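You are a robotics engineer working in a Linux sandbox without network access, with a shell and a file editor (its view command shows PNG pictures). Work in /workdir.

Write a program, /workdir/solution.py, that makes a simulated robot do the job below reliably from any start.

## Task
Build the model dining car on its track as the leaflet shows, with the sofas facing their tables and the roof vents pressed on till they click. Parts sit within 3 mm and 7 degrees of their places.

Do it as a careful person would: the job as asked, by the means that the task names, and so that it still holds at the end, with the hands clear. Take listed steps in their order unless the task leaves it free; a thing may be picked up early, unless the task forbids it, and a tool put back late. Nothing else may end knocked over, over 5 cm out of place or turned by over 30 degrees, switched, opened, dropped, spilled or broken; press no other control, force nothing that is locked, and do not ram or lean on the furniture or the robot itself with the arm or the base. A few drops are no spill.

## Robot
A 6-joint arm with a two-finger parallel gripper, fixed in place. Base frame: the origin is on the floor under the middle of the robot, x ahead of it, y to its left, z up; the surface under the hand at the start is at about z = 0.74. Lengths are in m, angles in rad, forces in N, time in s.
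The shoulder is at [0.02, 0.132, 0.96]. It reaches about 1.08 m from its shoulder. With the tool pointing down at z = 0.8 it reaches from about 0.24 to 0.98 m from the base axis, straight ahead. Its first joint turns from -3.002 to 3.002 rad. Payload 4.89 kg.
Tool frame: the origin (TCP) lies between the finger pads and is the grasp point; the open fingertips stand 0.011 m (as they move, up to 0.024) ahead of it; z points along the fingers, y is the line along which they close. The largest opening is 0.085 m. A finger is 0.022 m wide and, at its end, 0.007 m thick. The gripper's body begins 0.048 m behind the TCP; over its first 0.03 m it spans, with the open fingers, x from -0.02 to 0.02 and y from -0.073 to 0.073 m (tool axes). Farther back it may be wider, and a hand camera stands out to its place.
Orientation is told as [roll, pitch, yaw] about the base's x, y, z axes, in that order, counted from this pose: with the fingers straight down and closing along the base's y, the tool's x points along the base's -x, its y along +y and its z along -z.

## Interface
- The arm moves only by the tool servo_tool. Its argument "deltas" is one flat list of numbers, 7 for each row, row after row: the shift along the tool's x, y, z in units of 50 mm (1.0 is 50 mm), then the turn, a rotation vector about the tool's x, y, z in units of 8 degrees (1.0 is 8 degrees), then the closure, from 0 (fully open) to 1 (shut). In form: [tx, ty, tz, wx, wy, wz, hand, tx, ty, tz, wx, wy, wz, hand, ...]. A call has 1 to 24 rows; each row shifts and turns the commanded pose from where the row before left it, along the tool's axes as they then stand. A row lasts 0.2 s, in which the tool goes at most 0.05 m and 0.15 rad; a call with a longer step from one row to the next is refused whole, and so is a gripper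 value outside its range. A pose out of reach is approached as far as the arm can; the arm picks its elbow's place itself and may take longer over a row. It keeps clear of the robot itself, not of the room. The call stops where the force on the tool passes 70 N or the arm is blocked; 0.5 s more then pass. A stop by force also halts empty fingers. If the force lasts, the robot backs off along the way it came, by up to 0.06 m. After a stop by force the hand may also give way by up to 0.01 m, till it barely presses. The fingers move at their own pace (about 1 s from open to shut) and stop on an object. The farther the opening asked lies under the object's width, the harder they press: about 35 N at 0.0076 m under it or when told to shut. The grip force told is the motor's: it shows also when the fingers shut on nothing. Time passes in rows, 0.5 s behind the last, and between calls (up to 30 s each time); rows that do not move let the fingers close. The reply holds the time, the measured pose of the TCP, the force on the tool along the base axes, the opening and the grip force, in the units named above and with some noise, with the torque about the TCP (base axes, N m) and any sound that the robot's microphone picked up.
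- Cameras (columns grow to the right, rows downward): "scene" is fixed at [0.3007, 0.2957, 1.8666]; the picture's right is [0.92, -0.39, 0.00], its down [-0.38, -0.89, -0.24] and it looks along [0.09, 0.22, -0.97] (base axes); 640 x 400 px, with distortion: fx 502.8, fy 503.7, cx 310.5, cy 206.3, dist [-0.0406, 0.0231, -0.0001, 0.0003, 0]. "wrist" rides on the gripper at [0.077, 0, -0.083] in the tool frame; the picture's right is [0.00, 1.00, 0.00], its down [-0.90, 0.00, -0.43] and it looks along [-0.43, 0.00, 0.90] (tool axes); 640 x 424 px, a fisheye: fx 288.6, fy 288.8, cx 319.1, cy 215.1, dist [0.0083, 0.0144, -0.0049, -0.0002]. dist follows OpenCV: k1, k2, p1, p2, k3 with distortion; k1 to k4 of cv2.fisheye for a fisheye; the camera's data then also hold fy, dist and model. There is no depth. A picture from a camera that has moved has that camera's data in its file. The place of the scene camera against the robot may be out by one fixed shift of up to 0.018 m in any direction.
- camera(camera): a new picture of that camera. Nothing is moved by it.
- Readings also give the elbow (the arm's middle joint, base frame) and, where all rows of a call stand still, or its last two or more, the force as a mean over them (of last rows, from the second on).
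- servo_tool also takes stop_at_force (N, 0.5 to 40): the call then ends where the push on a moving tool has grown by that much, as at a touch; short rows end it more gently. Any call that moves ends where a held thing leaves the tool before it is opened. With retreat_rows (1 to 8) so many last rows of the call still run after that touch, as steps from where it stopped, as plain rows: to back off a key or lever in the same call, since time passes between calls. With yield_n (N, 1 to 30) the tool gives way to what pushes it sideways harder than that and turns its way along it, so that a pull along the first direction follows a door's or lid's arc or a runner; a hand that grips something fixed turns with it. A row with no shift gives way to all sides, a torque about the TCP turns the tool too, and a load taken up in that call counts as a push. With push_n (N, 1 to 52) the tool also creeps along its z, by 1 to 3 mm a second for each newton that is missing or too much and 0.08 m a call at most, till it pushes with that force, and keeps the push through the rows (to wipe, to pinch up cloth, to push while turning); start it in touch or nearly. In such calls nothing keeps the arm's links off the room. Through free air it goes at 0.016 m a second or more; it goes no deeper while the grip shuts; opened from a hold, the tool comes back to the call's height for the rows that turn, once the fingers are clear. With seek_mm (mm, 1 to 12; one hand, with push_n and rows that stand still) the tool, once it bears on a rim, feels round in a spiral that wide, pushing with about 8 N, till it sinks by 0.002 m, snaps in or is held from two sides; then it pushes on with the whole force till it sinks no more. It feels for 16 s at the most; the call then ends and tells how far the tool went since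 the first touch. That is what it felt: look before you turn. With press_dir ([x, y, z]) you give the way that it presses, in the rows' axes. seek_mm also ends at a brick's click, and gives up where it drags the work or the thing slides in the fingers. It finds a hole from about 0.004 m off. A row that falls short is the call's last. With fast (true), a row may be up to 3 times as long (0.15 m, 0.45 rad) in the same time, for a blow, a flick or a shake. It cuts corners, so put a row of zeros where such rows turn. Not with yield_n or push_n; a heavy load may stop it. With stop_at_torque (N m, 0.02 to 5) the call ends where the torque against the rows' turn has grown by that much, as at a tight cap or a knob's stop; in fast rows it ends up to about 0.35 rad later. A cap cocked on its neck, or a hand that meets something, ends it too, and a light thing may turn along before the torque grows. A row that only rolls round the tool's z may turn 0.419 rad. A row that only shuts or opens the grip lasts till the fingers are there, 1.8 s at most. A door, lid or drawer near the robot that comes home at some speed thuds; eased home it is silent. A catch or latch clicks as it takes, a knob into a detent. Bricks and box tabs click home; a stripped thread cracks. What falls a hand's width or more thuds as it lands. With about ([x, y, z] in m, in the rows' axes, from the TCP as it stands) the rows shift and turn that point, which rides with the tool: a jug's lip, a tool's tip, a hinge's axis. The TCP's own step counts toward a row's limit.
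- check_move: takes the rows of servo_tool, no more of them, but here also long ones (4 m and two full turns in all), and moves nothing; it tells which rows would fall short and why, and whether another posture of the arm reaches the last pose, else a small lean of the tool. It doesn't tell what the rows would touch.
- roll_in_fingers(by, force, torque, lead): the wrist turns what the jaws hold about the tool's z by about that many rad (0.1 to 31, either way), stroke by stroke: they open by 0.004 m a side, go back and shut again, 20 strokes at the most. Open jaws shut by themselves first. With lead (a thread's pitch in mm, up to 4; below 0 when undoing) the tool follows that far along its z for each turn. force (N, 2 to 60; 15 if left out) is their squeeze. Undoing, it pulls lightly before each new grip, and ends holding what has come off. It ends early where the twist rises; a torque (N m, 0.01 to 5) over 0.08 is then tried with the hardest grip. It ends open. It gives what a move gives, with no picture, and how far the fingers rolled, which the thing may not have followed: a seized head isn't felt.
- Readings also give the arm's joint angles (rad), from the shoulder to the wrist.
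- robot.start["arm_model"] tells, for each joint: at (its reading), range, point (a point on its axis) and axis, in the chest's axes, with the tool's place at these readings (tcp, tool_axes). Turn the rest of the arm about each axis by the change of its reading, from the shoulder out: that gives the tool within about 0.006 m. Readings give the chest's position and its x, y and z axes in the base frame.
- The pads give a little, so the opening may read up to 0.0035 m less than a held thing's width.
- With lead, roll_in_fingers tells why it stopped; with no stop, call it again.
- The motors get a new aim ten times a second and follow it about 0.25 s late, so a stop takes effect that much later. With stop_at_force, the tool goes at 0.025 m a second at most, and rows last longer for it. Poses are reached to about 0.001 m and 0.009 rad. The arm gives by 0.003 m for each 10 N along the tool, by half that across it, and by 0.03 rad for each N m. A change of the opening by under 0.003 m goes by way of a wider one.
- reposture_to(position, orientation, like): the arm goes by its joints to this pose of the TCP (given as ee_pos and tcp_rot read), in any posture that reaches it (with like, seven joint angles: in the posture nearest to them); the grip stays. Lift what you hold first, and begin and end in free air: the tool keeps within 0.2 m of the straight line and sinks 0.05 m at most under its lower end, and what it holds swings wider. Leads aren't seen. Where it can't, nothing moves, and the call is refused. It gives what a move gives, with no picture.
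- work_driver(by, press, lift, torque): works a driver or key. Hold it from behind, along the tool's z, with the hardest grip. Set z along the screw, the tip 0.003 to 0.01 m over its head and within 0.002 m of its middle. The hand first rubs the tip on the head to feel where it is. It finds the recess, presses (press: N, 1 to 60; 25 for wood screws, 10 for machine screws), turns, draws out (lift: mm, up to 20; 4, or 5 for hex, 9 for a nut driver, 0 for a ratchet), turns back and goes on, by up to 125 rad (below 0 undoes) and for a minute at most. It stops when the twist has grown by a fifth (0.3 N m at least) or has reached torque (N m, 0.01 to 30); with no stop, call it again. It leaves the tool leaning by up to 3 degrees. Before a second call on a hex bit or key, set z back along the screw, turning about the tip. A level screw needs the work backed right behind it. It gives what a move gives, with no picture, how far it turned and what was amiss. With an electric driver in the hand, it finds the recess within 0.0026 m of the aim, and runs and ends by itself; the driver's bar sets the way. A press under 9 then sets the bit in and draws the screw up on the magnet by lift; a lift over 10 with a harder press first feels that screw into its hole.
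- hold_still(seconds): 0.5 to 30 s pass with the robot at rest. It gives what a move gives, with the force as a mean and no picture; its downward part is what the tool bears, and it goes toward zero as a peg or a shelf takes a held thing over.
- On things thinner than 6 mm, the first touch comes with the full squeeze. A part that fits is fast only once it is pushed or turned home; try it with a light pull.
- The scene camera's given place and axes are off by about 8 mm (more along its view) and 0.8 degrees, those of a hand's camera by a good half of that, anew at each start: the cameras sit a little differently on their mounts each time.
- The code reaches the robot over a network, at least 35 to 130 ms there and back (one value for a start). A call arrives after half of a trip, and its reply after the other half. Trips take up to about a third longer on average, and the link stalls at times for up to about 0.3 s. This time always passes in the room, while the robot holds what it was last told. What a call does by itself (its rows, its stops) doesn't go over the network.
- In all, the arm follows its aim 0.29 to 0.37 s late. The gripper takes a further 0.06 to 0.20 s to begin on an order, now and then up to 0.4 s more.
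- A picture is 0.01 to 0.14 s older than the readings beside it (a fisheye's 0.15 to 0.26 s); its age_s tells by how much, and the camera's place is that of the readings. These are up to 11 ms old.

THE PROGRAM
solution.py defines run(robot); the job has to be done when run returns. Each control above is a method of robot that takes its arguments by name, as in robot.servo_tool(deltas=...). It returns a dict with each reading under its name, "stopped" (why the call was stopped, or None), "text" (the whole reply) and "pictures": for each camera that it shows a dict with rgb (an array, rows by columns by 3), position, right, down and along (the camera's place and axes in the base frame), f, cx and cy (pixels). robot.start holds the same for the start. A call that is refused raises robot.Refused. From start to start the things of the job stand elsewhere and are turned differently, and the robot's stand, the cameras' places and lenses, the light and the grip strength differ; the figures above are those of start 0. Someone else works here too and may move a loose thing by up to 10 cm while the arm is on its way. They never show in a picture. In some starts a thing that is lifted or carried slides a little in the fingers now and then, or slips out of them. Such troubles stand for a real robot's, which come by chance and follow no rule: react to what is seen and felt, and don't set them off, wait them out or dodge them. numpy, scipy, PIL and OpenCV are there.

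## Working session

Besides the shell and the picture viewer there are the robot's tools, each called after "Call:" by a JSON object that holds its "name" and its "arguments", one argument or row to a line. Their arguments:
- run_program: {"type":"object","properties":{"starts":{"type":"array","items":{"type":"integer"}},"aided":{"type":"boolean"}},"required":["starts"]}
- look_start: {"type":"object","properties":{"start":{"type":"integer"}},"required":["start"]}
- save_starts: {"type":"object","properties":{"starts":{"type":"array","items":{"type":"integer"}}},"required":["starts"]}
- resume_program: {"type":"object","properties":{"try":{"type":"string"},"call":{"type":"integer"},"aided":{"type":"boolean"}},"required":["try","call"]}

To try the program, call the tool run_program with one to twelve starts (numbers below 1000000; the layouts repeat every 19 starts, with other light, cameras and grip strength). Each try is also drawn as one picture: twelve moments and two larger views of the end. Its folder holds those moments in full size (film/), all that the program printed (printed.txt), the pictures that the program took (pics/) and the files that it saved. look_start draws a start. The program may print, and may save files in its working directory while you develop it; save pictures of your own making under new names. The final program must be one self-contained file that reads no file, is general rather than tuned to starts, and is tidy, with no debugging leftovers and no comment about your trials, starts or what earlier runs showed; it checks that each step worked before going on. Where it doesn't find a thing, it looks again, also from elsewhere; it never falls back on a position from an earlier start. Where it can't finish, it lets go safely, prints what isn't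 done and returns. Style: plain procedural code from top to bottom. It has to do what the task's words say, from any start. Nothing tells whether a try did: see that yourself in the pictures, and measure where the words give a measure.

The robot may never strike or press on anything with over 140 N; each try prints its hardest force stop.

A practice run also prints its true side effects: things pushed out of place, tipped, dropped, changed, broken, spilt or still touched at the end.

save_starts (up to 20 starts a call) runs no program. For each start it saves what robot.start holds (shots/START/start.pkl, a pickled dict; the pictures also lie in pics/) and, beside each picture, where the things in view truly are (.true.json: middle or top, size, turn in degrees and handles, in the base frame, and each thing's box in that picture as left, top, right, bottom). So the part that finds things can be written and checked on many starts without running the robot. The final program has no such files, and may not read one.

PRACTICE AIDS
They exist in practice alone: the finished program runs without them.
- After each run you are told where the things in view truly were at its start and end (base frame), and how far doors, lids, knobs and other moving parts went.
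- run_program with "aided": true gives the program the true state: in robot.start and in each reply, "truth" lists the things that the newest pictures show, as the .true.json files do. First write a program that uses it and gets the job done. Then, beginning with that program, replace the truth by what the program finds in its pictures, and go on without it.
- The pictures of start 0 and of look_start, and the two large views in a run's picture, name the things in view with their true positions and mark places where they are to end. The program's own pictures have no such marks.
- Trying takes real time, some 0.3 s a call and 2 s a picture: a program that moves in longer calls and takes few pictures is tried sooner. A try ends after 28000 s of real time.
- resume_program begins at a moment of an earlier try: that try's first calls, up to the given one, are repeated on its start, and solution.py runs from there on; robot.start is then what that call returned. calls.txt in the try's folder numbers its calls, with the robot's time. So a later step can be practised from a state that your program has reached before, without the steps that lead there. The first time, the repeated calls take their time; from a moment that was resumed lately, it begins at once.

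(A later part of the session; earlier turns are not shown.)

View /tmp/a.png

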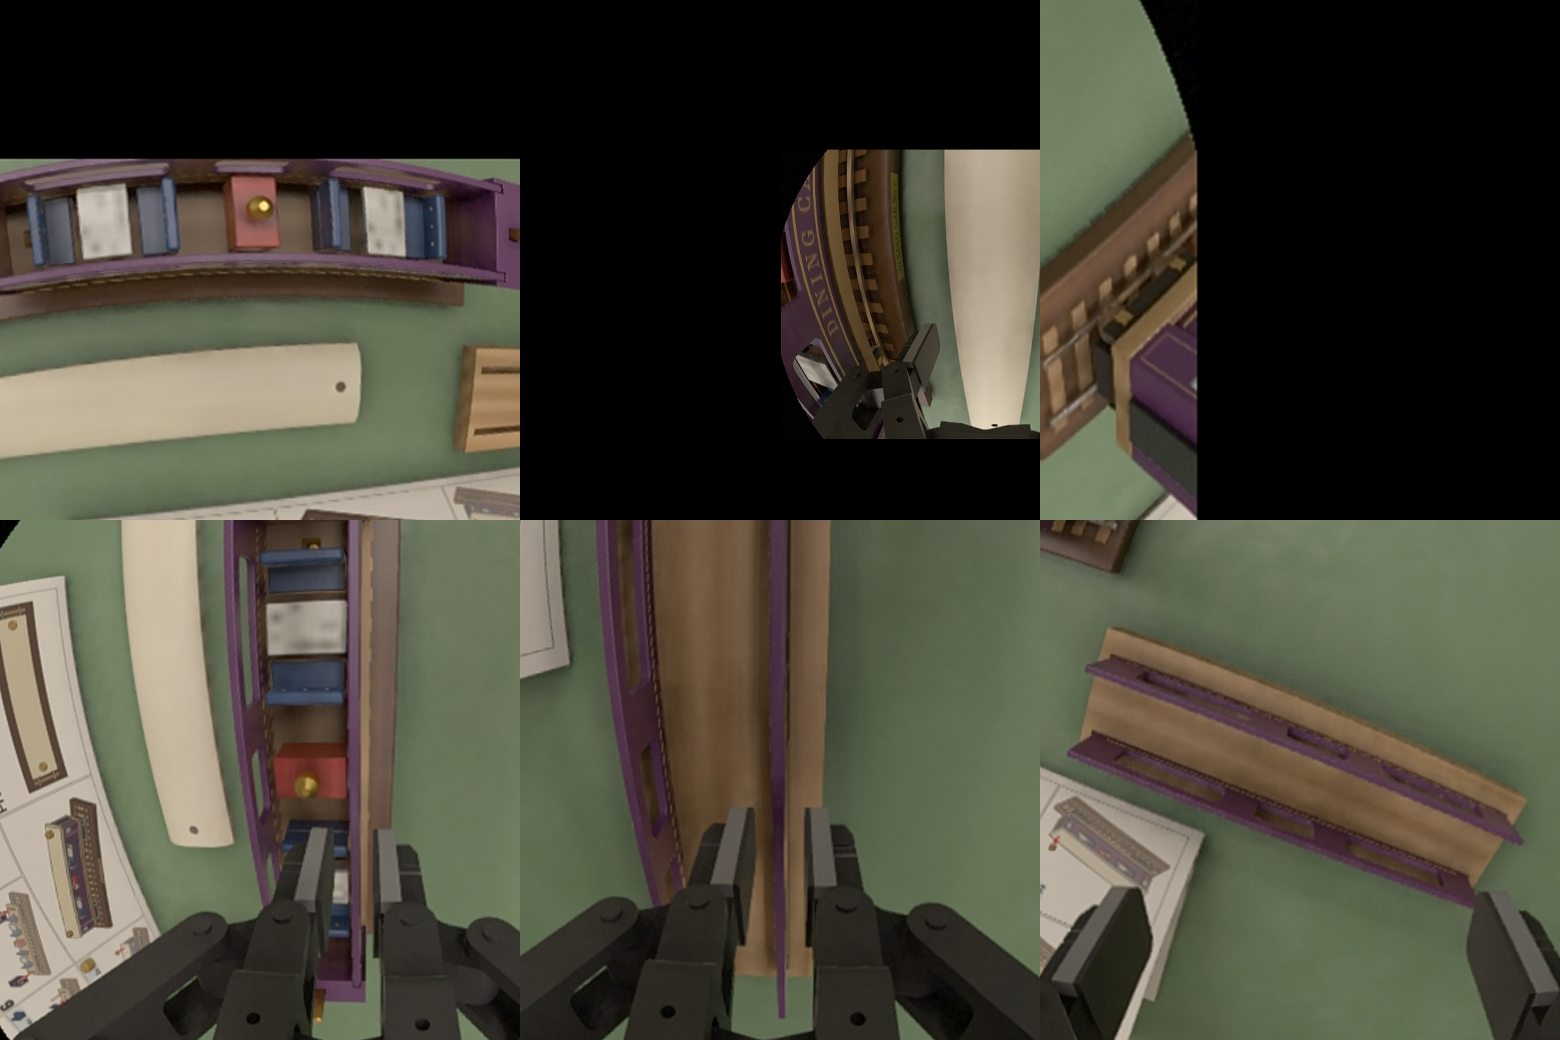

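```bash
cd /workdir/dev; wc -l src/*; cat make.sh; cat src/a_shapes.py src/b_vision.py
```

```text
  206 src/a_shapes.py
  250 src/b_vision.py
  206 src/c_motion.py
  203 src/d_survey.py
  105 src/d_tumbled.py
  220 src/e_grasp.py
  187 src/f_build.py
   42 src/y_main.py
  129 src/z_debug.py
 1548 total
#!/bin/bash
# make.sh | make.sh final | make.sh resume RUN FILE ; DROPS="lambda r: [..]" for test drops
cd /workdir/dev/src
if [ "$1" = final ]; then cat [a-y]*.py > /workdir/solution.py; else cat [a-z]*.py > /workdir/solution.py; fi
if [ "$1" = resume ]; then python - "$2" "$3" <<'P'
import sys,pickle,zlib,base64
d=pickle.load(open(f'/workdir/runs/{sys.argv[1]}/{sys.argv[2]}.pkl','rb')); d.pop('shot',0); d.pop('truth',0); d.setdefault('n',100)
open('/workdir/solution.py','a').write('RESUME = %r\n'%base64.b64encode(zlib.compress(pickle.dumps(d))))
print('resume at call',d['calls'])
P
fi
if [ -n "$DROPS" ]; then echo "DROPS = $DROPS" >> /workdir/solution.py; fi
python -m py_compile /workdir/solution.py && wc -l /workdir/solution.py
"""Build the model dining car on its track, part by part, as the leaflet shows.

Lengths are in millimetres and poses are 4 x 4 matrices in the base frame. The dict
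`cell` holds the robot, its last reading and the things found on the table. Parts are
found by colour and outline in the hand camera's pictures, then measured by fitting the
edges of their shapes.
"""
from functools import lru_cache
from itertools import product

import cv2
import numpy as np
from scipy.spatial import ConvexHull, cKDTree
from scipy.spatial.transform import Rotation


# ---------------------------------------------------------------- poses

def rigid(shift=(0, 0, 0), turn=(0, 0, 0)):
    pose = np.eye(4)
    pose[:3, :3] = Rotation.from_rotvec(turn).as_matrix()
    pose[:3, 3] = shift
    return pose


def at(x=0.0, y=0.0, z=0.0, yaw=0.0):
    return rigid((x, y, z), (0, 0, yaw))


def apply(pose, points):
    return np.asarray(points, float) @ pose[:3, :3].T + pose[:3, 3]


def inverse(pose):
    return np.linalg.inv(pose)


def turn_of(pose):
    return Rotation.from_matrix(pose[:3, :3]).as_rotvec()


def heading(vector):
    return np.arctan2(vector[1], vector[0])


def wrap(angle):
    return (angle + np.pi) % (2 * np.pi) - np.pi


def tool_pose(position, yaw, tilt=0.0):
    """The tool with its camera facing along yaw and its fingers tilted that way."""
    return at(*position, yaw) @ rigid(turn=(0, np.pi - tilt, 0))


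def yaw_and_tilt(tool):
    return heading(tool[:3, 1]) - np.pi / 2, np.arctan2(-tool[2, 0], -tool[2, 2])


# ---------------------------------------------------------------- shapes

def solid(colour, corners):
    """A convex solid: its corners, faces and edges with the normals on both sides."""
    corners = np.array(corners, float)
    hull = ConvexHull(corners)
    normals = hull.equations[:, :3]
    edges = np.array([(face[k - 1], face[k - 2], i, j)
                      for i, face in enumerate(hull.simplices)
                      for k, j in enumerate(hull.neighbors[i])
                      if j > i and normals[i] @ normals[j] < 0.9999])
    return dict(colour=colour, corners=corners, triangles=corners[hull.simplices],
                planes=np.unique(hull.equations.round(6), axis=0),
                ends=corners[edges[:, :2]], normals=normals[edges[:, 2:]])


def block(colour, length, width, bottom, top, x=0.0, y=0.0, bevel=0.0):
    half = np.array([length, width, top - bottom]) / 2
    signs = np.array([(i, j, k) for i in (-1, 1) for j in (-1, 1) for k in (-1, 1)])
    corners = np.vstack([signs * (half - bevel * (1 - axis)) for axis in np.eye(3)])
    return solid(colour, np.unique(corners, axis=0) + (x, y, (top + bottom) / 2))


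def turned(colour, profile, x=0.0):
    angles = np.arange(20) * np.pi / 10
    return solid(colour, [(x + r * np.cos(a), r * np.sin(a), z) for r, z in profile for a in angles])


def sheet(height):
    """The leaflet up to this height; it leans back by 30 degrees."""
    return solid(WHITE, [(210 * s, y + 0.577 * z, z) for s in BOTH for y in (0, 4) for z in (0, height)])


def surface_points(solids, spacing):
    points = []
    for a, b, c in np.vstack([part['triangles'] for part in solids]):
        n = int(max(np.linalg.norm(b - a), np.linalg.norm(c - a)) / spacing * 1.5) + 1
        u, v = np.mgrid[:n + 1, :n + 1].reshape(2, -1, 1) / n
        points.append((a + u * (b - a) + v * (c - a))[(u + v)[:, 0] < 1.001])
    points = np.vstack(points)
    return points[np.unique((points // spacing), axis=0, return_index=True)[1]]


def wall(y=0.0, z=0.0):
    """A window wall: its two rails, its end panels and the pillars between its windows."""
    pieces = [(261.6, 42.5, 49.6, 0), (261.6, 0, 20, 0),
              *((length, 0, 49.6, x * s) for length, x in ((25.6, 118), (21, 28.5)) for s in BOTH)]
    return [block(PURPLE, length, 4.15, z + bottom, z + top, x, y, 0.55) for length, bottom, top, x in pieces]


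def rack(*slots):
    """The rack with walls in these of its slots."""
    base = block(TAN, 279.7, 83.9, 0, 19.4)
    return shape([TAN, BROWN, PURPLE], [RED], [base, *(part for y in slots for part in wall(y, RACK_Z))],
                 outline=[base, *(block(PURPLE, 262, 4, RACK_Z, 56, y=y) for y in slots)])


def shape(main, others, solids, outline=None):
    """A thing that stands on z = 0: its main and other colours, its solids, and those it is found by."""
    corners = np.vstack([part['corners'] for part in solids])
    radius = np.hypot(corners[:, 0], corners[:, 1]).max()
    return dict(main=main, colours=main + others, solids=solids, outline=outline or solids,
                corners=corners, radius=radius, height=corners[:, 2].max(),
                cloud=np.vstack([corners, surface_points(solids, 3 + radius / 50)]))


HIDDEN, GREEN, DARK, GREY, WHITE, TAN, BROWN, BLUE, PURPLE, BRASS, RED = range(11)
BOTH = (1, -1)
PIN_X, ROD_X, SLOT_X, SLOT_Y, RACK_Y, RACK_Z = 112, 137.5, 5.7, 23.55, 25, 6

SHAPES = dict(
    track=shape([BROWN], [TAN, BRASS, GREY, WHITE], [
        block(BROWN, 349.6, 89.3, 0, 17.2, bevel=2.3),
        *(block(TAN, 7.8, 57.8, 16, 17.8, x=18 * i) for i in range(-9, 10)),
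        *(block(GREY, 339.5, 3.2, 17.5, 20.9, y=17.5 * s) for s in BOTH),
        *(block(BRASS, 19.6, 11.8, 15, 32.9, x=PIN_X * s, bevel=1.2) for s in BOTH)]),
    bogie=shape([DARK], [GREY, BRASS], [
        block(DARK, 65.7, 45.8, 19.7, 21.8),
        block(DARK, 65.5, 28.6, 4.4, 21),
        *(block(DARK, 59.5, 2, 8.1, 21, y=21.5 * s) for s in BOTH),
        turned(BRASS, [(3.9, 21), (3.9, 28.5), (2.3, 30.2)])]),
    floor=shape([TAN], [BROWN, BRASS], [
        block(TAN, 299.6, 57.7, 0, 9.8),
        *(block(BROWN, 4.8, 17.7, 8, 14.9, x=x, bevel=1) for x in (-98, -72, -46, 0, 46, 72, 98)),
        *(block(BROWN, 5.8, 33.7, 8, 15.1, x=ROD_X * s, bevel=1) for s in BOTH),
        *(block(DARK, 9.4, 9.4, 9, 9.82, x=PIN_X * s) for s in BOTH),
        *(turned(BRASS, [(2.9, 9), (2.9, 81.2), (1.7, 83)], x=ROD_X * s) for s in BOTH)]),
    counter=shape([RED], [BRASS, BROWN], [
        block(RED, 21.6, 35.7, 0, 23.9, bevel=0.55),
        turned(BRASS, [(5.9, 23), (5.9, 34.9), (2.5, 38.5)])]),
    table=shape([WHITE], [GREY], [
        block(WHITE, 23.7, 35.7, 19.3, 21.3, bevel=0.7),
        block(WHITE, 11.7, 33.6, 0, 20)]),
    sofa=shape([BLUE], [], [
        block(BLUE, 17.9, 35.8, 0, 13.1, bevel=0.7),
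        block(BLUE, 5.5, 35.4, 10, 28.8, x=-5.95, bevel=1)]),
    end=shape([PURPLE], [DARK, GREY], [
        block(PURPLE, 18.1, 57.8, 0, 49.9, x=-3.35),
        block(PURPLE, 24.8, 41.9, 0, 49.9),
        *(block(PURPLE, 24.8, 2.8, 0, 49.9, y=27.5 * s) for s in BOTH),
        block(DARK, 7, 7, 49, 49.92), block(DARK, 7, 35, -0.02, 1),
        block(DARK, 5, 24.4, 2.4, 44, x=-14)]),
    wall=shape([PURPLE], [], wall()),
    roof=shape([WHITE], [], [
        solid(WHITE, [(152.9 * i, y * j, z) for i in BOTH for j in BOTH
                      for y, z in ((28.75, 0), (28.75, 8.1), (22.5, 12.4), (10.5, 14.75))]),
        *(turned(DARK, [(3.9, 14), (3.9, 14.77)], x=ROD_X * s) for s in BOTH)]),
    vent=shape([BRASS], [TAN], [turned(BRASS, [(8.55, 0), (8.55, 10.65), (3.9, 14.9)])]),
    rack=rack(RACK_Y, -RACK_Y), empty_rack=rack(),
    leaflet=shape([WHITE], [GREY, TAN, BROWN, PURPLE, RED, BLUE], [sheet(257), block(WHITE, 420, 150, 0, 4, y=75)],
                  outline=[sheet(110)]),
)


def finger_reach(gap):
    """How far the fingertips stand ahead of the TCP at this opening."""
    return np.sqrt(57.15 ** 2 - (gap / 2 - 5.5) ** 2) - 32.85


@lru_cache
def hand_solids(gap):
    """Fingers, links, body, camera and wrist in the tool frame."""
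    inner, tip = gap / 2, finger_reach(gap)
    pad = [(11, inner, tip), (11, inner + 7.5, tip), (11, inner, tip - 38), (11, inner + 10, tip - 38)]
    knuckle = [(9, inner + 12, tip - 10), (14, inner + 1, tip - 38), (14, inner + 31, tip - 46),
               (14, inner + 31, tip - 56), (14, inner + 1, tip - 56)]
    links = [(20, inner + 2, tip - 39), (20, inner + 14, tip - 39), (14, inner + 31, tip - 50),
             (14, 64 + inner / 6, -60), (14, 64 + inner / 6, -90), (20, 5, -90), (20, 5, -70)]
    return [*(solid(DARK, [(x * i, y * s, z) for x, y, z in outline for i in BOTH])
              for outline in (pad, knuckle, links) for s in BOTH),
            block(DARK, 76, 90, -150, -63), block(DARK, 60, 50, -125, -74, x=68),
            block(DARK, 100, 100, -300, -150)]


def cast(solids, eye, rays):
    """For each ray, the first hit as a multiple of its length, with the colour and normal there."""
    depth, colour, normal = np.full(len(rays), np.inf), np.full(len(rays), HIDDEN), np.zeros_like(rays)
    for part in solids:
        planes = part['planes']
        slope = rays @ planes[:, :3].T
        crossing = -(planes[:, :3] @ eye + planes[:, 3]) / np.where(slope == 0, 1e-12, slope)
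        entering = np.where(slope < 0, crossing, -np.inf)
        enter, leave = entering.max(1), np.where(slope < 0, np.inf, crossing).min(1)
        hit = (enter > 0) & (enter < leave) & (enter < depth)
        depth[hit], colour[hit], normal[hit] = enter[hit], part['colour'], planes[entering[hit].argmax(1), :3]
    return depth, colour, normal


# ---------------------------------------------------------------- pictures

# Colour, then log(red / green), log(blue / green) and log(brightness), all against the table's.
PALETTE = np.array([
    (GREEN, 0.0, 0.0, 0.0), (GREEN, 0.03, 0.0, -0.7),
    (DARK, 0.23, 0.29, -0.5), (DARK, 0.2, 0.22, -1.0), (DARK, 0.1, 0.06, -1.6),
    (GREY, 0.23, 0.24, 0.05), (WHITE, 0.25, 0.19, 0.6),
    (TAN, 0.45, -0.05, 0.25), (TAN, 0.46, -0.13, -0.15),
    (BROWN, 0.48, 0.07, -0.45), (BROWN, 0.4, 0.16, -0.15), (BROWN, 0.45, -0.25, -1.1),
    (BLUE, -0.05, 0.63, -0.4), (BLUE, -0.24, 0.55, -1.0), (BLUE, 0.03, 0.5, 0.0),
    (PURPLE, 0.72, 0.78, -0.7), (PURPLE, 0.45, 0.54, 0.0), (PURPLE, 0.56, 0.57, -1.3),
    (BRASS, 0.45, -0.5, 0.2), (BRASS, 0.42, -0.85, -0.6),
    (RED, 1.25, 0.1, -0.6), (RED, 0.85, 0.12, -0.1)])


def colour_labels(cell, image):
    logs = np.log(cv2.GaussianBlur(image, (0, 0), 0.7) + 4)
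    tones = np.dstack([logs[..., 0] - logs[..., 1], logs[..., 2] - logs[..., 1], logs.mean(2)])
    greenish = (tones[..., 0] < -0.08) & (tones[..., 1] < -0.2) & (image[..., 1] > 55)
    if greenish.mean() > 0.03:
        cell['table tone'] = np.median(tones[greenish], axis=0)
    tones = (tones - cell['table tone']) * (1, 1, 0.3)
    samples = PALETTE[:, 1:] * (1, 1, 0.3)
    nearest = ((samples ** 2).sum(1) - 2 * tones @ samples.T).argmin(2)
    return PALETTE[nearest, 0].astype(np.uint8)


def given_pose(shot):
    pose = at(*np.array(shot['position']) * 1000)
    pose[:3, :3] = Rotation.from_matrix(np.array([shot['right'], shot['down'], shot['along']]).T).as_matrix()
    return pose


def prepare_picture(cell, shot):
    """A hand camera's picture with its colour labels; what the hand covers is HIDDEN."""
    image, given = shot['rgb'].astype(np.float32), given_pose(shot)
    picture = dict(image=image, given=given, tool=given @ inverse(cell['mount']), hand=hand_solids(cell['gap'])[:7],
                   focal=np.array([shot['f'], shot['fy']]), centre=np.array([shot['cx'], shot['cy']]),
                   dist=shot['dist'], labels=colour_labels(cell, image))
    rows, columns = np.indices(image.shape[:2])
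    hidden = (np.hypot(columns - shot['cx'], rows - shot['cy']) > 1.08 * shot['f']).astype(np.uint8)
    for part in picture['hand']:
        outline = np.linspace(part['ends'][:, 0], part['ends'][:, 1], 6).reshape(-1, 3)
        pixels = project(cell, picture, apply(picture['tool'], outline))
        cv2.fillConvexPoly(hidden, cv2.convexHull(pixels.astype(np.int32)), 1)
    picture['labels'][cv2.dilate(hidden, np.ones((5, 5))) > 0] = HIDDEN
    return picture


def camera_pose(cell, picture):
    return picture['given'] @ cell['camera fix']


def fisheye(picture, points):
    off_axis = np.hypot(points[:, 0], points[:, 1]) + 1e-9
    angle = np.arctan2(off_axis, points[:, 2])
    bent = angle * np.polyval([*picture['dist'][3::-1], 1], np.minimum(angle, 1.5) ** 2)
    return points[:, :2] * (bent / off_axis)[:, None] * picture['focal'] + picture['centre']


def project(cell, picture, points):
    return fisheye(picture, apply(inverse(camera_pose(cell, picture)), points))


def plan_view(cell, picture, low, high, z, step):
    """The picture's labels on the level plane at z, between two corners."""
    x, y = np.meshgrid(np.arange(low[0], high[0], step), np.arange(low[1], high[1], step))
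    pixels = project(cell, picture, np.c_[x.ravel(), y.ravel(), np.full(x.size, z)])
    return cv2.remap(picture['labels'], pixels.reshape(*x.shape, 2).astype(np.float32), None,
                     cv2.INTER_NEAREST, borderValue=HIDDEN)


# ---------------------------------------------------------------- finding things by their outlines

def match_outline(cell, picture, kind, poses, reach):
    """Slide each pose level by up to reach till its outline covers the part's colours best.

    Returns (overlap, share of table around it, pose) for each pose, the best first.
    """
    model = SHAPES[kind]
    eye = camera_pose(cell, picture)[:3, 3]
    z = apply(poses[0], model['corners'])[:, 2].min() + 10
    step = 0.5 + model['radius'] / 80
    outlines = []
    for pose in poses:
        rays = [apply(pose, part['corners']) - eye for part in model['outline']]
        outlines.append([eye[:2] + ray[:, :2] * (z - eye[2]) / np.minimum(ray[:, 2:], -30) for ray in rays])
    extent = np.vstack([points for outline in outlines for points in outline])
    low, high = extent.min(0) - 9 * step, extent.max(0) + 9 * step
    if (high - low).max() > 700 * step:
        return []
    labels = plan_view(cell, picture, low - reach, high + reach, z, step)
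    own, table, seen = (layer.astype(np.float32) for layer in
                        (np.isin(labels, model['colours']), labels == GREEN, labels != HIDDEN))
    matches = []
    for pose, outline in zip(poses, outlines):
        inside = np.zeros(((high - low) / step).astype(int)[::-1], np.float32)
        for points in outline:
            cv2.fillConvexPoly(inside, cv2.convexHull(((points - low) / step * 8).astype(np.int32)), 1, shift=3)
        ring = cv2.dilate(inside, np.ones((15, 15))) - inside
        covered, area, spill = (cv2.matchTemplate(layer, mask, cv2.TM_CCORR)
                                for layer, mask in ((own, inside), (seen, inside), (own, ring)))
        overlap = covered / (area + spill + 0.25 * (inside.sum() - area) + 1)
        row, column = np.unravel_index(overlap.argmax(), overlap.shape)
        around = np.s_[row:row + ring.shape[0], column:column + ring.shape[1]]
        on_table = (table[around] * ring).sum() / ((seen[around] * ring).sum() + 1)
        matches.append((overlap[row, column], on_table, at(column * step - reach, row * step - reach) @ pose))
    return sorted(matches, key=lambda match: -match[0])


def colour_blobs(cell, picture, kind):
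    """Where on the table the picture shows about enough of the part's main colour."""
    model = SHAPES[kind]
    eye = camera_pose(cell, picture)[:3, 3]
    span = 1.7 * (eye[2] - cell['table'])
    step = span / 300
    labels = plan_view(cell, picture, eye - span, eye + span, cell['table'] + min(model['height'] / 2, 25), step)
    mask = np.isin(labels, model['main']).astype(np.uint8)
    join = int(model['radius'] / 12 / step) * 2 + 1
    mask = cv2.morphologyEx(cv2.morphologyEx(mask, cv2.MORPH_CLOSE, np.ones((join, join))),
                            cv2.MORPH_OPEN, np.ones((join + 2, join + 2)))
    _, blobs, stats, centres = cv2.connectedComponentsWithStats(mask)
    footprint = np.prod(np.ptp(model['corners'][:, :2], axis=0)) / step ** 2
    rim = cv2.dilate(blobs.astype(np.uint16), np.ones((9, 9))) * (mask == 0)
    beside_table = (np.bincount(rim[labels == GREEN], minlength=len(stats))
                    > 0.2 * np.bincount(rim[labels != HIDDEN], minlength=len(stats)))
    sized = (stats[:, 4] > 0.25 * footprint) & (stats[:, 4] < 5 * footprint)
    return eye[:2] - span + centres[1:][(sized & beside_table)[1:]] * step


# ---------------------------------------------------------------- measuring things by their edges

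def visible_edges(solids, eye):
    """Points about 2.5 pixels apart on the edges that show from eye, their directions and weights.

    The edges of the grey steel rails are left out: their glints would mislead.
    """
    ends, normals = (np.vstack([part[key] for part in solids if part['colour'] != GREY])
                     for key in ('ends', 'normals'))
    facing = np.einsum('ekj,ej->ek', normals, eye - ends[:, 0]) > 0
    sharp = (normals[:, 0] * normals[:, 1]).sum(1) < 0.5
    ends = ends[(facing[:, 0] != facing[:, 1]) | (facing.all(1) & sharp)]
    lengths = np.linalg.norm(ends[:, 1] - ends[:, 0], axis=1)
    counts = (115 * lengths / np.linalg.norm(ends.mean(1) - eye, axis=1) + 0.7).astype(int)
    edge = np.repeat(np.arange(len(ends)), counts)
    share = (np.arange(len(edge)) - (np.cumsum(counts) - counts)[edge] + 0.5) / counts[edge]
    points = ends[edge, 0] + share[:, None] * (ends[edge, 1] - ends[edge, 0])
    along = (ends[edge, 1] - ends[edge, 0]) / lengths[edge, None]
    aside = np.cross(points - eye, along) * 0.0003
    (depth_a, colour_a, normal_a), (depth_b, colour_b, normal_b) = (
        cast(solids, eye, points - eye + aside * s) for s in BOTH)
    depth_a, depth_b = np.minimum(depth_a, 9), np.minimum(depth_b, 9)
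    plain = (colour_a == colour_b) & ((normal_a * normal_b).sum(1) > 0.6) & (abs(depth_a - depth_b) < 0.02)
    shows = (np.maximum(depth_a, depth_b) > 0.995) & ~plain
    return points[shows], along[shows], np.where(colour_a == colour_b, 0.5, 1.0)[shows]


def unobstructed(cell, picture, thing, points):
    """Which points the hand and the other things leave in view."""
    eye = camera_pose(cell, picture)[:3, 3]
    clear = np.ones(len(points), bool)
    others = [(SHAPES[other['kind']]['solids'], other['pose']) for other in cell['things'] if other is not thing]
    for solids, pose in [(picture['hand'], picture['tool']), *others]:
        origin = apply(inverse(pose), eye)
        rays = apply(inverse(pose), points) - origin
        corners = np.vstack([part['corners'] for part in solids])
        with np.errstate(divide='ignore', invalid='ignore'):
            slabs = np.sort([(corners.min(0) - origin) / rays, (corners.max(0) - origin) / rays], axis=0)
        close = clear & (slabs[0].max(1) < np.minimum(slabs[1].min(1), 1))
        if close.any():
            clear[close] = cast(solids, origin, rays[close])[0] > 0.995
    return clear


def find_edges(cell, picture, thing, pose, reach):
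    """For points on the thing's edges, the edge that the picture shows within reach pixels."""
    eye = camera_pose(cell, picture)[:3, 3]
    points, along, weights = visible_edges(SHAPES[thing['kind']]['solids'], apply(inverse(pose), eye))
    pixels = project(cell, picture, apply(pose, points))
    use = ((pixels > 5) & (pixels < np.array(picture['labels'].shape[::-1]) - 6)).all(1)
    use &= np.linalg.norm((pixels - picture['centre']) / picture['focal'], axis=1) < 1.02
    use[use] = unobstructed(cell, picture, thing, apply(pose, points[use]))
    if use.sum() < 8:
        return None
    points, pixels, weights = points[use], pixels[use], weights[use]
    tangents = project(cell, picture, apply(pose, points + 0.05 * along[use])) - pixels
    tangents /= np.linalg.norm(tangents, axis=1, keepdims=True)
    normals = tangents[:, ::-1] * (-1, 1)
    offsets = np.arange(-reach - 1.5, reach + 1.6, 0.5)
    lines = pixels[:, None] + offsets[:, None] * normals[:, None]
    profile = sum(cv2.remap(picture['image'], (lines + s * tangents[:, None]).astype(np.float32), None,
                            cv2.INTER_CUBIC) for s in (-1, 0, 1)) / 3
    slope = np.linalg.norm(profile[:, 3:] - profile[:, :-3], axis=2)
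    offsets = offsets[1:-4] + 0.75
    before, here, after = slope[:, :-2], slope[:, 1:-1], slope[:, 2:]
    merit = ((here > before) & (here >= after)) * np.sqrt(here) * np.exp(-0.5 * (offsets / reach) ** 2)
    best = np.arange(len(points)), merit.argmax(1)
    found = offsets[best[1]] + 0.25 * (before - after)[best] / np.minimum((before + after - 2 * here)[best], -1e-3)
    strength = np.clip((here[best] - 4) / 20, 0, 1) * (merit[best] > 0)
    return dict(picture=picture, points=points, normals=normals, weights=weights * strength,
                targets=pixels + np.clip(found, -2 * reach, 2 * reach)[:, None] * normals)


def edge_errors(cell, edges, pose, frame):
    """Pixel errors, and how they change as the thing moves in frame and as the camera fix does."""
    picture = edges['picture']
    camera = camera_pose(cell, picture)
    seen = apply(inverse(camera) @ pose, edges['points'])
    errors, *nudged = (((fisheye(picture, seen + nudge) - edges['targets']) * edges['normals']).sum(1)
                       for nudge in np.vstack([np.zeros(3), 0.01 * np.eye(3)]))
    gradient = (np.array(nudged) - errors).T / 0.01
    framed = gradient @ camera[:3, :3].T @ frame[:3, :3]
    levers = apply(inverse(frame) @ pose, edges['points'])
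    return errors, np.hstack([framed, np.cross(levers, framed), -gradient, -np.cross(seen, gradient)])


def adjust_pose(cell, edge_sets, pose, frame, spread, moved, scale):
    """Move the pose, and with twelve spreads the camera fix too, onto the edges found."""
    stiffness = 1 / (np.array(spread) + 1e-7) ** 2
    strength = np.concatenate([edges['weights'] for edges in edge_sets])
    for _ in range(2):
        errors, slopes = map(np.concatenate, zip(*(edge_errors(cell, edges, pose, frame) for edges in edge_sets)))
        slopes, change = slopes[:, :len(spread)], np.zeros(len(spread))
        for widen in (4, 2, 1, 1, 1):
            weighted = slopes.T * strength / (1 + ((errors + slopes @ change) / (scale * widen)) ** 2)
            change = -np.linalg.solve(weighted @ slopes + np.diag(stiffness), weighted @ errors + stiffness * moved)
        pose = frame @ rigid(change[:3], change[3:6]) @ inverse(frame) @ pose
        if len(spread) > 6:
            cell['camera fix'] = cell['camera fix'] @ rigid(change[6:9], change[9:])
        moved = moved + change
    on_edge = np.minimum(4 * strength, 1) * (abs(errors + slopes @ change) < 0.7)
    return pose, moved, on_edge.mean()


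def fit_edges(cell, pictures, thing, spread, reaches=(3, 2, 1.5), frame=None):
    """The thing's pose that fits its edges best, and the share of its edges that then show.

    spread tells how far it may shift and turn along the axes of frame; these are the
    base's axes at the thing's own origin unless given.
    """
    pose, moved, quality = thing['pose'], np.zeros(len(spread)), 0.0
    frame = at(*pose[:3, 3]) if frame is None else frame
    for reach in reaches:
        edge_sets = [edges for picture in pictures if (edges := find_edges(cell, picture, thing, pose, reach))]
        if not edge_sets:
            return thing['pose'], 0.0
        pose, moved, quality = adjust_pose(cell, edge_sets, pose, frame, spread, moved, max(0.3, reach / 5))
    return pose, quality
```

```bash
cd /workdir/dev; cat src/c_motion.py src/d_survey.py
```

```text
# ---------------------------------------------------------------- the arm's reach

ARM_AXIS, SHOULDER_HEIGHT, FULL_STRETCH = np.array([60.0, 0.0]), 960, 811


def wrist_joints(tool):
    """Where the wrist's three joints are, from the hand back, for this pose of the tool."""
    last = apply(tool, (0, 0, -242))
    outward = last[:2] - ARM_AXIS
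    swing = heading(outward) - np.arcsin(min(134 / np.linalg.norm(outward), 1))
    aside = np.array([-np.sin(swing), np.cos(swing), 0])
    link = np.cross(aside, tool[:3, 2])
    middle = last + 100 * link / np.linalg.norm(link)
    return np.array([last, middle, middle - 134 * aside])


def stretch(tool):
    return np.linalg.norm(wrist_joints(tool)[2] - (*ARM_AXIS, SHOULDER_HEIGHT))


def last_joint(tool):
    last, middle, _ = wrist_joints(tool)
    return -heading((middle - last) @ tool[:3, :3])


def neutral_yaw(position):
    """The yaw at which the last joint stands about in the middle of its range."""
    return heading(position) - 0.2


def reachable(cell, tool):
    """Whether the arm gets there with its wrist well over the things on the table."""
    joints = wrist_joints(tool)
    return (220 < stretch(tool) < FULL_STRETCH and abs(last_joint(tool)) < 2.85
            and joints[:, 2].min() > cell['table'] + 125 and np.hypot(*joints[0, :2]) > 290)


# ---------------------------------------------------------------- moving

class Mishap(Exception):
    """A step went wrong, and may be tried again."""


class Unfinished(Exception):
    """The job can't go on."""


def forget(cell, thing):
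    cell['things'] = [other for other in cell['things'] if other is not thing]


def lose(cell, thing):
    """Note that the part has to be looked for afresh, however it lies, near where it last was."""
    forget(cell, thing)
    cell['lost'] = thing['pose']


def note_reading(cell, reply):
    tool = at(*np.array(reply['ee_pos']) * 1000 + cell['reading offset'])
    tool[:3, :3] = Rotation.from_euler('xyz', reply['tcp_rot']).as_matrix() @ np.diag([-1, 1, -1])
    cell.update(tool=tool, aim=tool, gap=reply['finger_gap'] * 1000, moment=np.array(reply['moment']),
                force=np.array(reply.get('mean force') or reply['wrist_force']))
    cell['sounds'] += str(reply.get('heard', ''))
    if held := cell['held']:
        held['pose'] = tool @ held['in hand']
        if cell['gap'] < 0.4 * held['gap']:
            cell['held'] = None
            lose(cell, held)
            raise Mishap('it slipped out of the fingers')


def line(start, goal, step=40.0):
    """Poses from start to goal, turning the way that the last joint allows."""
    yaws = []
    for pose in (start, goal):
        about = neutral_yaw(pose[:3, 3]) - last_joint(pose)
        yaws.append(about + wrap(yaw_and_tilt(pose)[0] - about))
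    spin, shift = yaws[1] - yaws[0], goal[:3, 3] - start[:3, 3]
    rest = turn_of(inverse(at(yaw=spin) @ start) @ goal)
    turn = abs(spin) + np.linalg.norm(rest)
    count = int(max(np.linalg.norm(shift) / step, turn / np.clip(step / 240, 0.04, 0.12))) + 1
    return [at(*start[:3, 3] + share * shift, share * spin) @ rigid(turn=turn_of(start)) @ rigid(turn=share * rest)
            for share in np.arange(1, count + 1) / count]


def follow(cell, poses, rest=2, **options):
    """Go through the poses and rest for some rows; False if the arm was stopped or fell short.

    The joints move in coarse steps, so the tool ends up to a millimetre beside its aim.
    That much is mostly let be: chasing it would only make the tool jump about.
    """
    poses = poses + poses[-1:] * rest
    for first in range(0, len(poses), 24):
        leg = poses[first:first + 24]
        steps = [inverse(before) @ after for before, after in zip([cell['aim'], *leg], leg)]
        rows = [[*step[:3, 3] / 50, *turn_of(step) / np.radians(8), cell['closure']] for step in steps]
        reply = cell['robot'].servo_tool(deltas=np.ravel(rows).tolist(), **options)
        note_reading(cell, reply)
        if 'left the tool' in str(reply['stopped']):
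            note_reading(cell, cell['robot'].hold_still(seconds=1.5))
        lag = inverse(cell['tool']) @ leg[-1]
        if reply['stopped'] or np.linalg.norm(lag[:3, 3]) > 9 or np.linalg.norm(turn_of(lag)) > 0.028:
            return False
        cell['aim'] = cell['tool'] @ rigid(0.75 * lag[:3, 3].clip(-0.8, 0.8), 0.75 * turn_of(lag).clip(-0.005, 0.005))
    return True


def move_to(cell, goal, step=40.0, **options):
    return follow(cell, line(cell['aim'], goal, step), **options)


def move_up(cell, height, step=10.0, **options):
    return move_to(cell, at(z=height) @ cell['aim'], step, **options)


def offset(pose, goal, span):
    """How far points up to span along the x axis are from their places: level and in height."""
    points = [(span * s, 0, 0) for s in BOTH]
    gaps = apply(pose, points) - apply(goal, points)
    return np.hypot(gaps[:, 0], gaps[:, 1]).max(), abs(gaps[:, 2]).max()


def settle(cell, goal, tolerance, span=30, tries=4):
    """Correct the tool's pose till it is at the goal."""
    for _ in range(tries):
        level, height = offset(cell['tool'], goal, span)
        if level < tolerance and height < tolerance + span / 150:
            break
        move_to(cell, goal, step=5)


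def set_opening(cell, gap):
    cell['closure'] = float(np.clip(1 - gap / 85.3, 0, 1))
    follow(cell, [cell['aim']], rest=0)


def obstacle_points(cell):
    clouds = [apply(thing['pose'], SHAPES[thing['kind']]['cloud'])
              for thing in cell['things'] if thing is not cell['held']]
    return np.vstack([np.zeros((1, 3)), *clouds])


def distance_to(solids, pose, points):
    """About the least distance from the points to the solids, up to 30 mm; negative inside."""
    local, least = apply(inverse(pose), points[np.hypot(*(points[:, :2] - pose[:2, 3]).T) < 300]), 30.0
    for part in solids:
        close = ((local > part['corners'].min(0) - 30) & (local < part['corners'].max(0) + 30)).all(1)
        if close.any():
            least = min(least, (local[close] @ part['planes'][:, :3].T + part['planes'][:, 3]).max(1).min())
    return least


def map_squares(points):
    return tuple(np.clip(points[:, :2] / 5 + 300, 0, 599).astype(int).T)


def safe_heights(cell):
    """For each 5 mm square of the table, the height above which the hand and its load may pass."""
    points = obstacle_points(cell)
    heights = np.full((600, 600), cell['table'] + 45, np.float32)
    np.maximum.at(heights, map_squares(points), points[:, 2])
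    return cv2.dilate(heights, cv2.getStructuringElement(cv2.MORPH_ELLIPSE, (7, 7))) + 13


def travel(cell, goal):
    """Go up, across and down to the goal, as low as is safely clear, and slowly with a part in hand."""
    held, heights = cell['held'], safe_heights(cell)
    step, body = (20 if held else 32), surface_points(hand_solids(cell['gap']), 12)
    if held:
        body = np.vstack([body, apply(held['in hand'], SHAPES[held['kind']]['cloud'])])
    across = np.array([cell['aim'], *line(cell['aim'], goal, step)])
    for _ in range(3):
        for pose in across:
            pose[:2, 3] *= 1 - max(stretch(pose) - FULL_STRETCH, 0) / np.hypot(*pose[:2, 3])
            points = apply(pose, body)
            pose[2, 3] += max((heights[map_squares(points)] - points[:, 2]).max(), 0)
        z = across[:, 2, 3]
        across[:, 2, 3] = np.minimum(np.maximum.accumulate(z), np.maximum.accumulate(z[::-1])[::-1])
    corners = [cell['aim'], *across, goal]
    way = [pose for start, end in zip(corners, corners[1:]) for pose in line(start, end, 1.45 * step)]
    if not follow(cell, way):
        raise Mishap('the arm did not get to where it had to go')
    settle(cell, goal, 1.5, tries=2)


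def photograph(cell):
    return prepare_picture(cell, cell['robot'].camera(camera='wrist')['pictures']['wrist'])


def look_from(cell, views):
    """Take a picture, with the hand open, from the first of the views that is free and in reach."""
    hand, points = hand_solids(85), obstacle_points(cell)
    for view in views:
        if reachable(cell, view) and distance_to(hand, view, points) > 12:
            travel(cell, view)
            if cell['closure'] > 0.01:
                set_opening(cell, 85)
            return photograph(cell)
    return None


def views_of(point, distance, yaws, tilts=(0.0, 0.35, 0.65)):
    return [tool_pose(point, yaw, tilt) @ at(z=-distance - back)
            for back in (0, 50, 120) for tilt in tilts for yaw in yaws]


# ---------------------------------------------------------------- keeping track of the things

LEVEL = (3, 3, 0, 0, 0, 0.1)
NEEDED = dict(floor=1, rack=1, roof=1, bogie=2, counter=1, table=2, sofa=4, end=2, vent=2)
STATIONS = [(0, -100), (0, 170), (-380, -40), (380, -40), (-330, 230), (330, 230)]


def things_of(cell, kind, placed=False):
    return [thing for thing in cell['things'] if thing['kind'] == kind and thing['placed'] == placed]


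def apart(pose, other):
    return np.linalg.norm(pose[:2, 3] - other[:2, 3])


def stands_loose(cell, thing):
    return not thing['placed'] and thing['pose'][2, 2] > 0.9999 and abs(thing['pose'][2, 3] - cell['table']) < 0.5


def collide(thing, other):
    points = apply(thing['pose'], SHAPES[thing['kind']]['cloud'])
    return distance_to(SHAPES[other['kind']]['solids'], other['pose'], points) < -3


def refit(cell, picture, thing):
    """The pose of a thing that should be within a millimetre or so of its known one, and the fit's quality."""
    return fit_edges(cell, [picture], thing, (0.5, 0.5, 0, 0, 0, 0.5 / SHAPES[thing['kind']]['radius']))


def silhouette(cell, picture, thing, colours=None, margin=0):
    """The pixels that the thing covers, or only its solids of these colours."""
    mask = np.zeros(picture['labels'].shape, np.uint8)
    for part in SHAPES[thing['kind']]['solids']:
        if colours is None or part['colour'] in colours:
            for corners in part['triangles'] if len(part['triangles']) <= 44 else [part['corners']]:
                border = np.linspace(corners, np.roll(corners, 1, axis=0), 6).reshape(-1, 3)
                pixels = project(cell, picture, apply(thing['pose'], border))
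                cv2.fillConvexPoly(mask, cv2.convexHull(pixels.round().astype(np.int32)), 1)
    return cv2.dilate(mask, None, iterations=margin) > 0


def colour_overlap(cell, picture, thing):
    """How well the thing's silhouette and the patch of its colours there cover each other, from 0 to 1."""
    inside = silhouette(cell, picture, thing)
    around = (cv2.dilate(inside.astype(np.uint8), None, iterations=7) > 0) & ~inside
    own = np.isin(picture['labels'], SHAPES[thing['kind']]['colours'])
    return (own & inside).sum() / ((inside & (picture['labels'] != HIDDEN)).sum() + (own & around).sum() + 1)


def colour_share(cell, picture, thing):
    """The share of the thing that is in view, and the share of that which has its colours."""
    model = SHAPES[thing['kind']]
    points = apply(thing['pose'], model['cloud'][::len(model['cloud']) // 150 + 1])
    pixels = project(cell, picture, points)
    labels = cv2.remap(picture['labels'], pixels[None].astype(np.float32), None,
                       cv2.INTER_NEAREST, borderValue=HIDDEN)[0]
    labels = labels[(labels != HIDDEN) & unobstructed(cell, picture, thing, points)]
    return len(labels) / len(points), np.isin(labels, model['colours']).sum() / max(len(labels), 1)


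def identify(cell, picture, kind, x, y):
    """The thing of this kind that stands about there, if the picture shows one."""
    radius = SHAPES[kind]['radius']
    full_turn = dict(vent=0.1, sofa=2 * np.pi, end=2 * np.pi).get(kind, np.pi)
    poses = [at(x, y, cell['table'], yaw) for yaw in np.arange(0, full_turn, np.pi / 12)]
    matches = match_outline(cell, picture, kind, poses, 0.4 * radius + 4)
    options = []
    for overlap, _, pose in matches[:3]:
        if overlap > max(0.4, 0.85 * matches[0][0]):
            poses = [pose @ at(yaw=turn) for turn in np.radians([-6, -3, 0, 3, 6])]
            for overlap, on_table, pose in match_outline(cell, picture, kind, poses, 4 + radius / 6)[:1]:
                thing = dict(kind=kind, pose=pose, placed=False)
                thing['pose'], quality = fit_edges(cell, [picture], thing, LEVEL, (4, 2.5, 1.5))
                thing['score'] = overlap + quality
                if overlap > 0.55 and on_table > 0.45 and quality > 0.3 and thing['score'] + on_table > 2.05:
                    options.append(thing)
    return max(options, key=lambda thing: thing['score'], default=None)


def detect(cell, picture, kind):
    """The things of this kind that the picture shows standing on the table, the surest first."""
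    found = [identify(cell, picture, kind, x, y) for x, y in colour_blobs(cell, picture, kind)]
    return sorted(filter(None, found), key=lambda thing: -thing['score'])


def detect_leaflet(cell, picture):
    """The leaflet, which leans behind the track and faces it, if the picture shows it."""
    leaflet = dict(kind='leaflet', pose=cell['track']['pose'] @ at(y=260), placed=True)
    for turns, reach in ((np.arange(-40, 41, 5), 150), (np.arange(-6, 7), 40), (np.arange(-2, 2.1, 0.5), 12)):
        poses = [leaflet['pose'] @ at(yaw=turn) for turn in np.radians(turns)]
        matches = match_outline(cell, picture, 'leaflet', poses, reach)
        if not matches:
            return []
        leaflet['score'], _, leaflet['pose'] = matches[0]
    leaflet['pose'], quality = fit_edges(cell, [picture], leaflet, LEVEL, (6, 4, 2.5))
    return [leaflet] if leaflet['score'] > 0.68 and quality > 0.5 else []


def update_things(cell, picture):
    """Check the loose things that are in view, and add those that are new or were moved."""
    if not things_of(cell, 'leaflet', True):
        cell['things'] += detect_leaflet(cell, picture)
    eye = camera_pose(cell, picture)
    unexplained, doubtful = dict(picture, labels=picture['labels'].copy()), []
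    for thing in cell['things']:
        in_view, coloured = colour_share(cell, picture, thing)
        if in_view > 0.5 and stands_loose(cell, thing):
            pose, quality = fit_edges(cell, [picture], thing, LEVEL, (4, 2.5, 1.5))
            if quality < 0.4 or coloured < 0.5:
                doubtful.append((thing, coloured))
                continue
            if apart(eye, pose) < eye[2, 3] - cell['table']:
                thing['pose'] = pose
        if in_view:
            unexplained['labels'][silhouette(cell, picture, thing, margin=1)] = HIDDEN
    for thing, _ in doubtful:
        forget(cell, thing)
    for kind, count in NEEDED.items():
        if count == 1 and any(thing['kind'] == kind for thing in cell['things']):
            continue
        for thing in detect(cell, unexplained, kind)[:count]:
            if not any(collide(thing, other) for other in cell['things']):
                cell['things'].append(thing)
    for thing, coloured in doubtful:
        replaced = any(other['kind'] == thing['kind'] and apart(other['pose'], thing['pose'])
                       < SHAPES[thing['kind']]['radius'] for other in cell['things'])
        if coloured > 0.35 and not replaced:
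            cell['things'].append(thing)


def overview(cell, point, turn=0.0):
    """Look down from high over the point, or from as near to it as the arm gets."""
    distance = np.hypot(*point[:2])
    views = [tool_pose((*point[:2] * np.clip(distance, 400, limit) / distance, cell['table'] + 305),
                       heading(point) + turn) for limit in (800, 700)]
    return look_from(cell, views)


def find_track(cell):
    """Go over the middle of the table and look for the track; its y axis points away from the robot."""
    picture = prepare_picture(cell, cell['robot'].start['pictures']['wrist'])
    for turn in (0, 0, 1.2, -1.2, 2.2, -2.2):
        low = cell['tool'][:2, 3] - 700
        green = np.argwhere(plan_view(cell, picture, low, low + 1400, cell['table'], 10) == GREEN)
        middle = low + 10 * np.median(green, axis=0)[::-1] if len(green) > 100 else cell['tool'][:2, 3]
        picture = overview(cell, middle, turn) or picture
        for track in detect(cell, picture, 'track')[:1]:
            if track['pose'][:2, 1] @ track['pose'][:2, 3] < 0:
                track['pose'] = track['pose'] @ at(yaw=np.pi)
            return dict(track, placed=True)
    raise Unfinished('the track was not found')


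def search_table(cell, wanted):
    """Look the table over, and again from other sides, till so many of each kind are known."""
    for turn, shift in ((0, 0), (1.3, 60), (-1.3, -60)):
        for x, y in STATIONS:
            if things_of(cell, 'leaflet', True) and all(len(things_of(cell, kind)) >= wanted[kind] for kind in wanted):
                return
            if picture := overview(cell, apply(cell['track']['pose'], (x + shift, y + shift, 0)), turn):
                update_things(cell, picture)


def sight_track(cell, picture):
    """The track's edges in a picture of the camera that is not yet calibrated, if they can be told."""
    for z in (0, 6, -6, 11, -11):
        poses = [cell['track']['pose'] @ at(z=z, yaw=yaw) for yaw in np.radians([-2, -1, 0, 1, 2])]
        for _, _, pose in match_outline(cell, picture, 'track', poses, 25)[:1]:
            pose, quality = fit_edges(cell, [picture], dict(cell['track'], pose=pose),
                                      (5, 5, 8, 0.02, 0.02, 0.05), (6, 4, 3, 2, 1.5))
            if quality > 0.65:
                return find_edges(cell, picture, cell['track'], pose, 1.5)
    return None


def calibrate(cell):
    """Find how the hand camera sits on its mount, and the table's height, from views of the track."""
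    track, pictures, tools = cell['track'], [], []
    for x, turn, tilt in ((0, 0, 0), (0, 0, 0.3), (0, 0, -0.5), (100, 1.4, 0), (-90, 2.6, 0),
                          (-100, -1.4, 0), (90, -2.6, 0)):
        point = apply(track['pose'], (x, 0, 20))
        if picture := look_from(cell, views_of(point, 105, [neutral_yaw(point) + turn], [tilt])):
            pictures.append(picture)
            tools.append(cell['tool'])
    edge_sets = [edges for picture in pictures if (edges := sight_track(cell, picture))]
    if len(edge_sets) < 3:
        raise Unfinished('the hand camera could not be calibrated on the track')
    spread = (20, 20, 20, 0, 0, 0.1, 10, 10, 10, 0.03, 0.03, 0.03)
    for scale in (10, 2, 0.5):
        track['pose'], _, _ = adjust_pose(cell, edge_sets, track['pose'], track['pose'], spread, np.zeros(12), scale)
    track['pose'], quality = fit_edges(cell, pictures, track, spread, (3, 2, 1.5))
    if quality < 0.6:
        raise Unfinished('the views of the track do not agree')
    cell['table'] = track['pose'][2, 3]
    # The camera's given places also stand a little aside of the readings, the same way everywhere.
    gaps = np.concatenate([picture['given'][:3, 3] - tool[:3, 3] for picture, tool in zip(pictures, tools)])
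    terms = np.vstack([np.c_[tool[:3, :3], np.eye(3)[:, :2]] for tool in tools])
    solution = np.linalg.lstsq(terms, gaps, rcond=None)[0]
    turns = [(inverse(tool) @ picture['given'])[:3, :3] for picture, tool in zip(pictures, tools)]
    cell['mount'] = rigid(solution[:3], Rotation.from_matrix(turns).mean().as_rotvec())
    cell['reading offset'] = cell['reading offset'] + np.append(solution[3:], 0)
```

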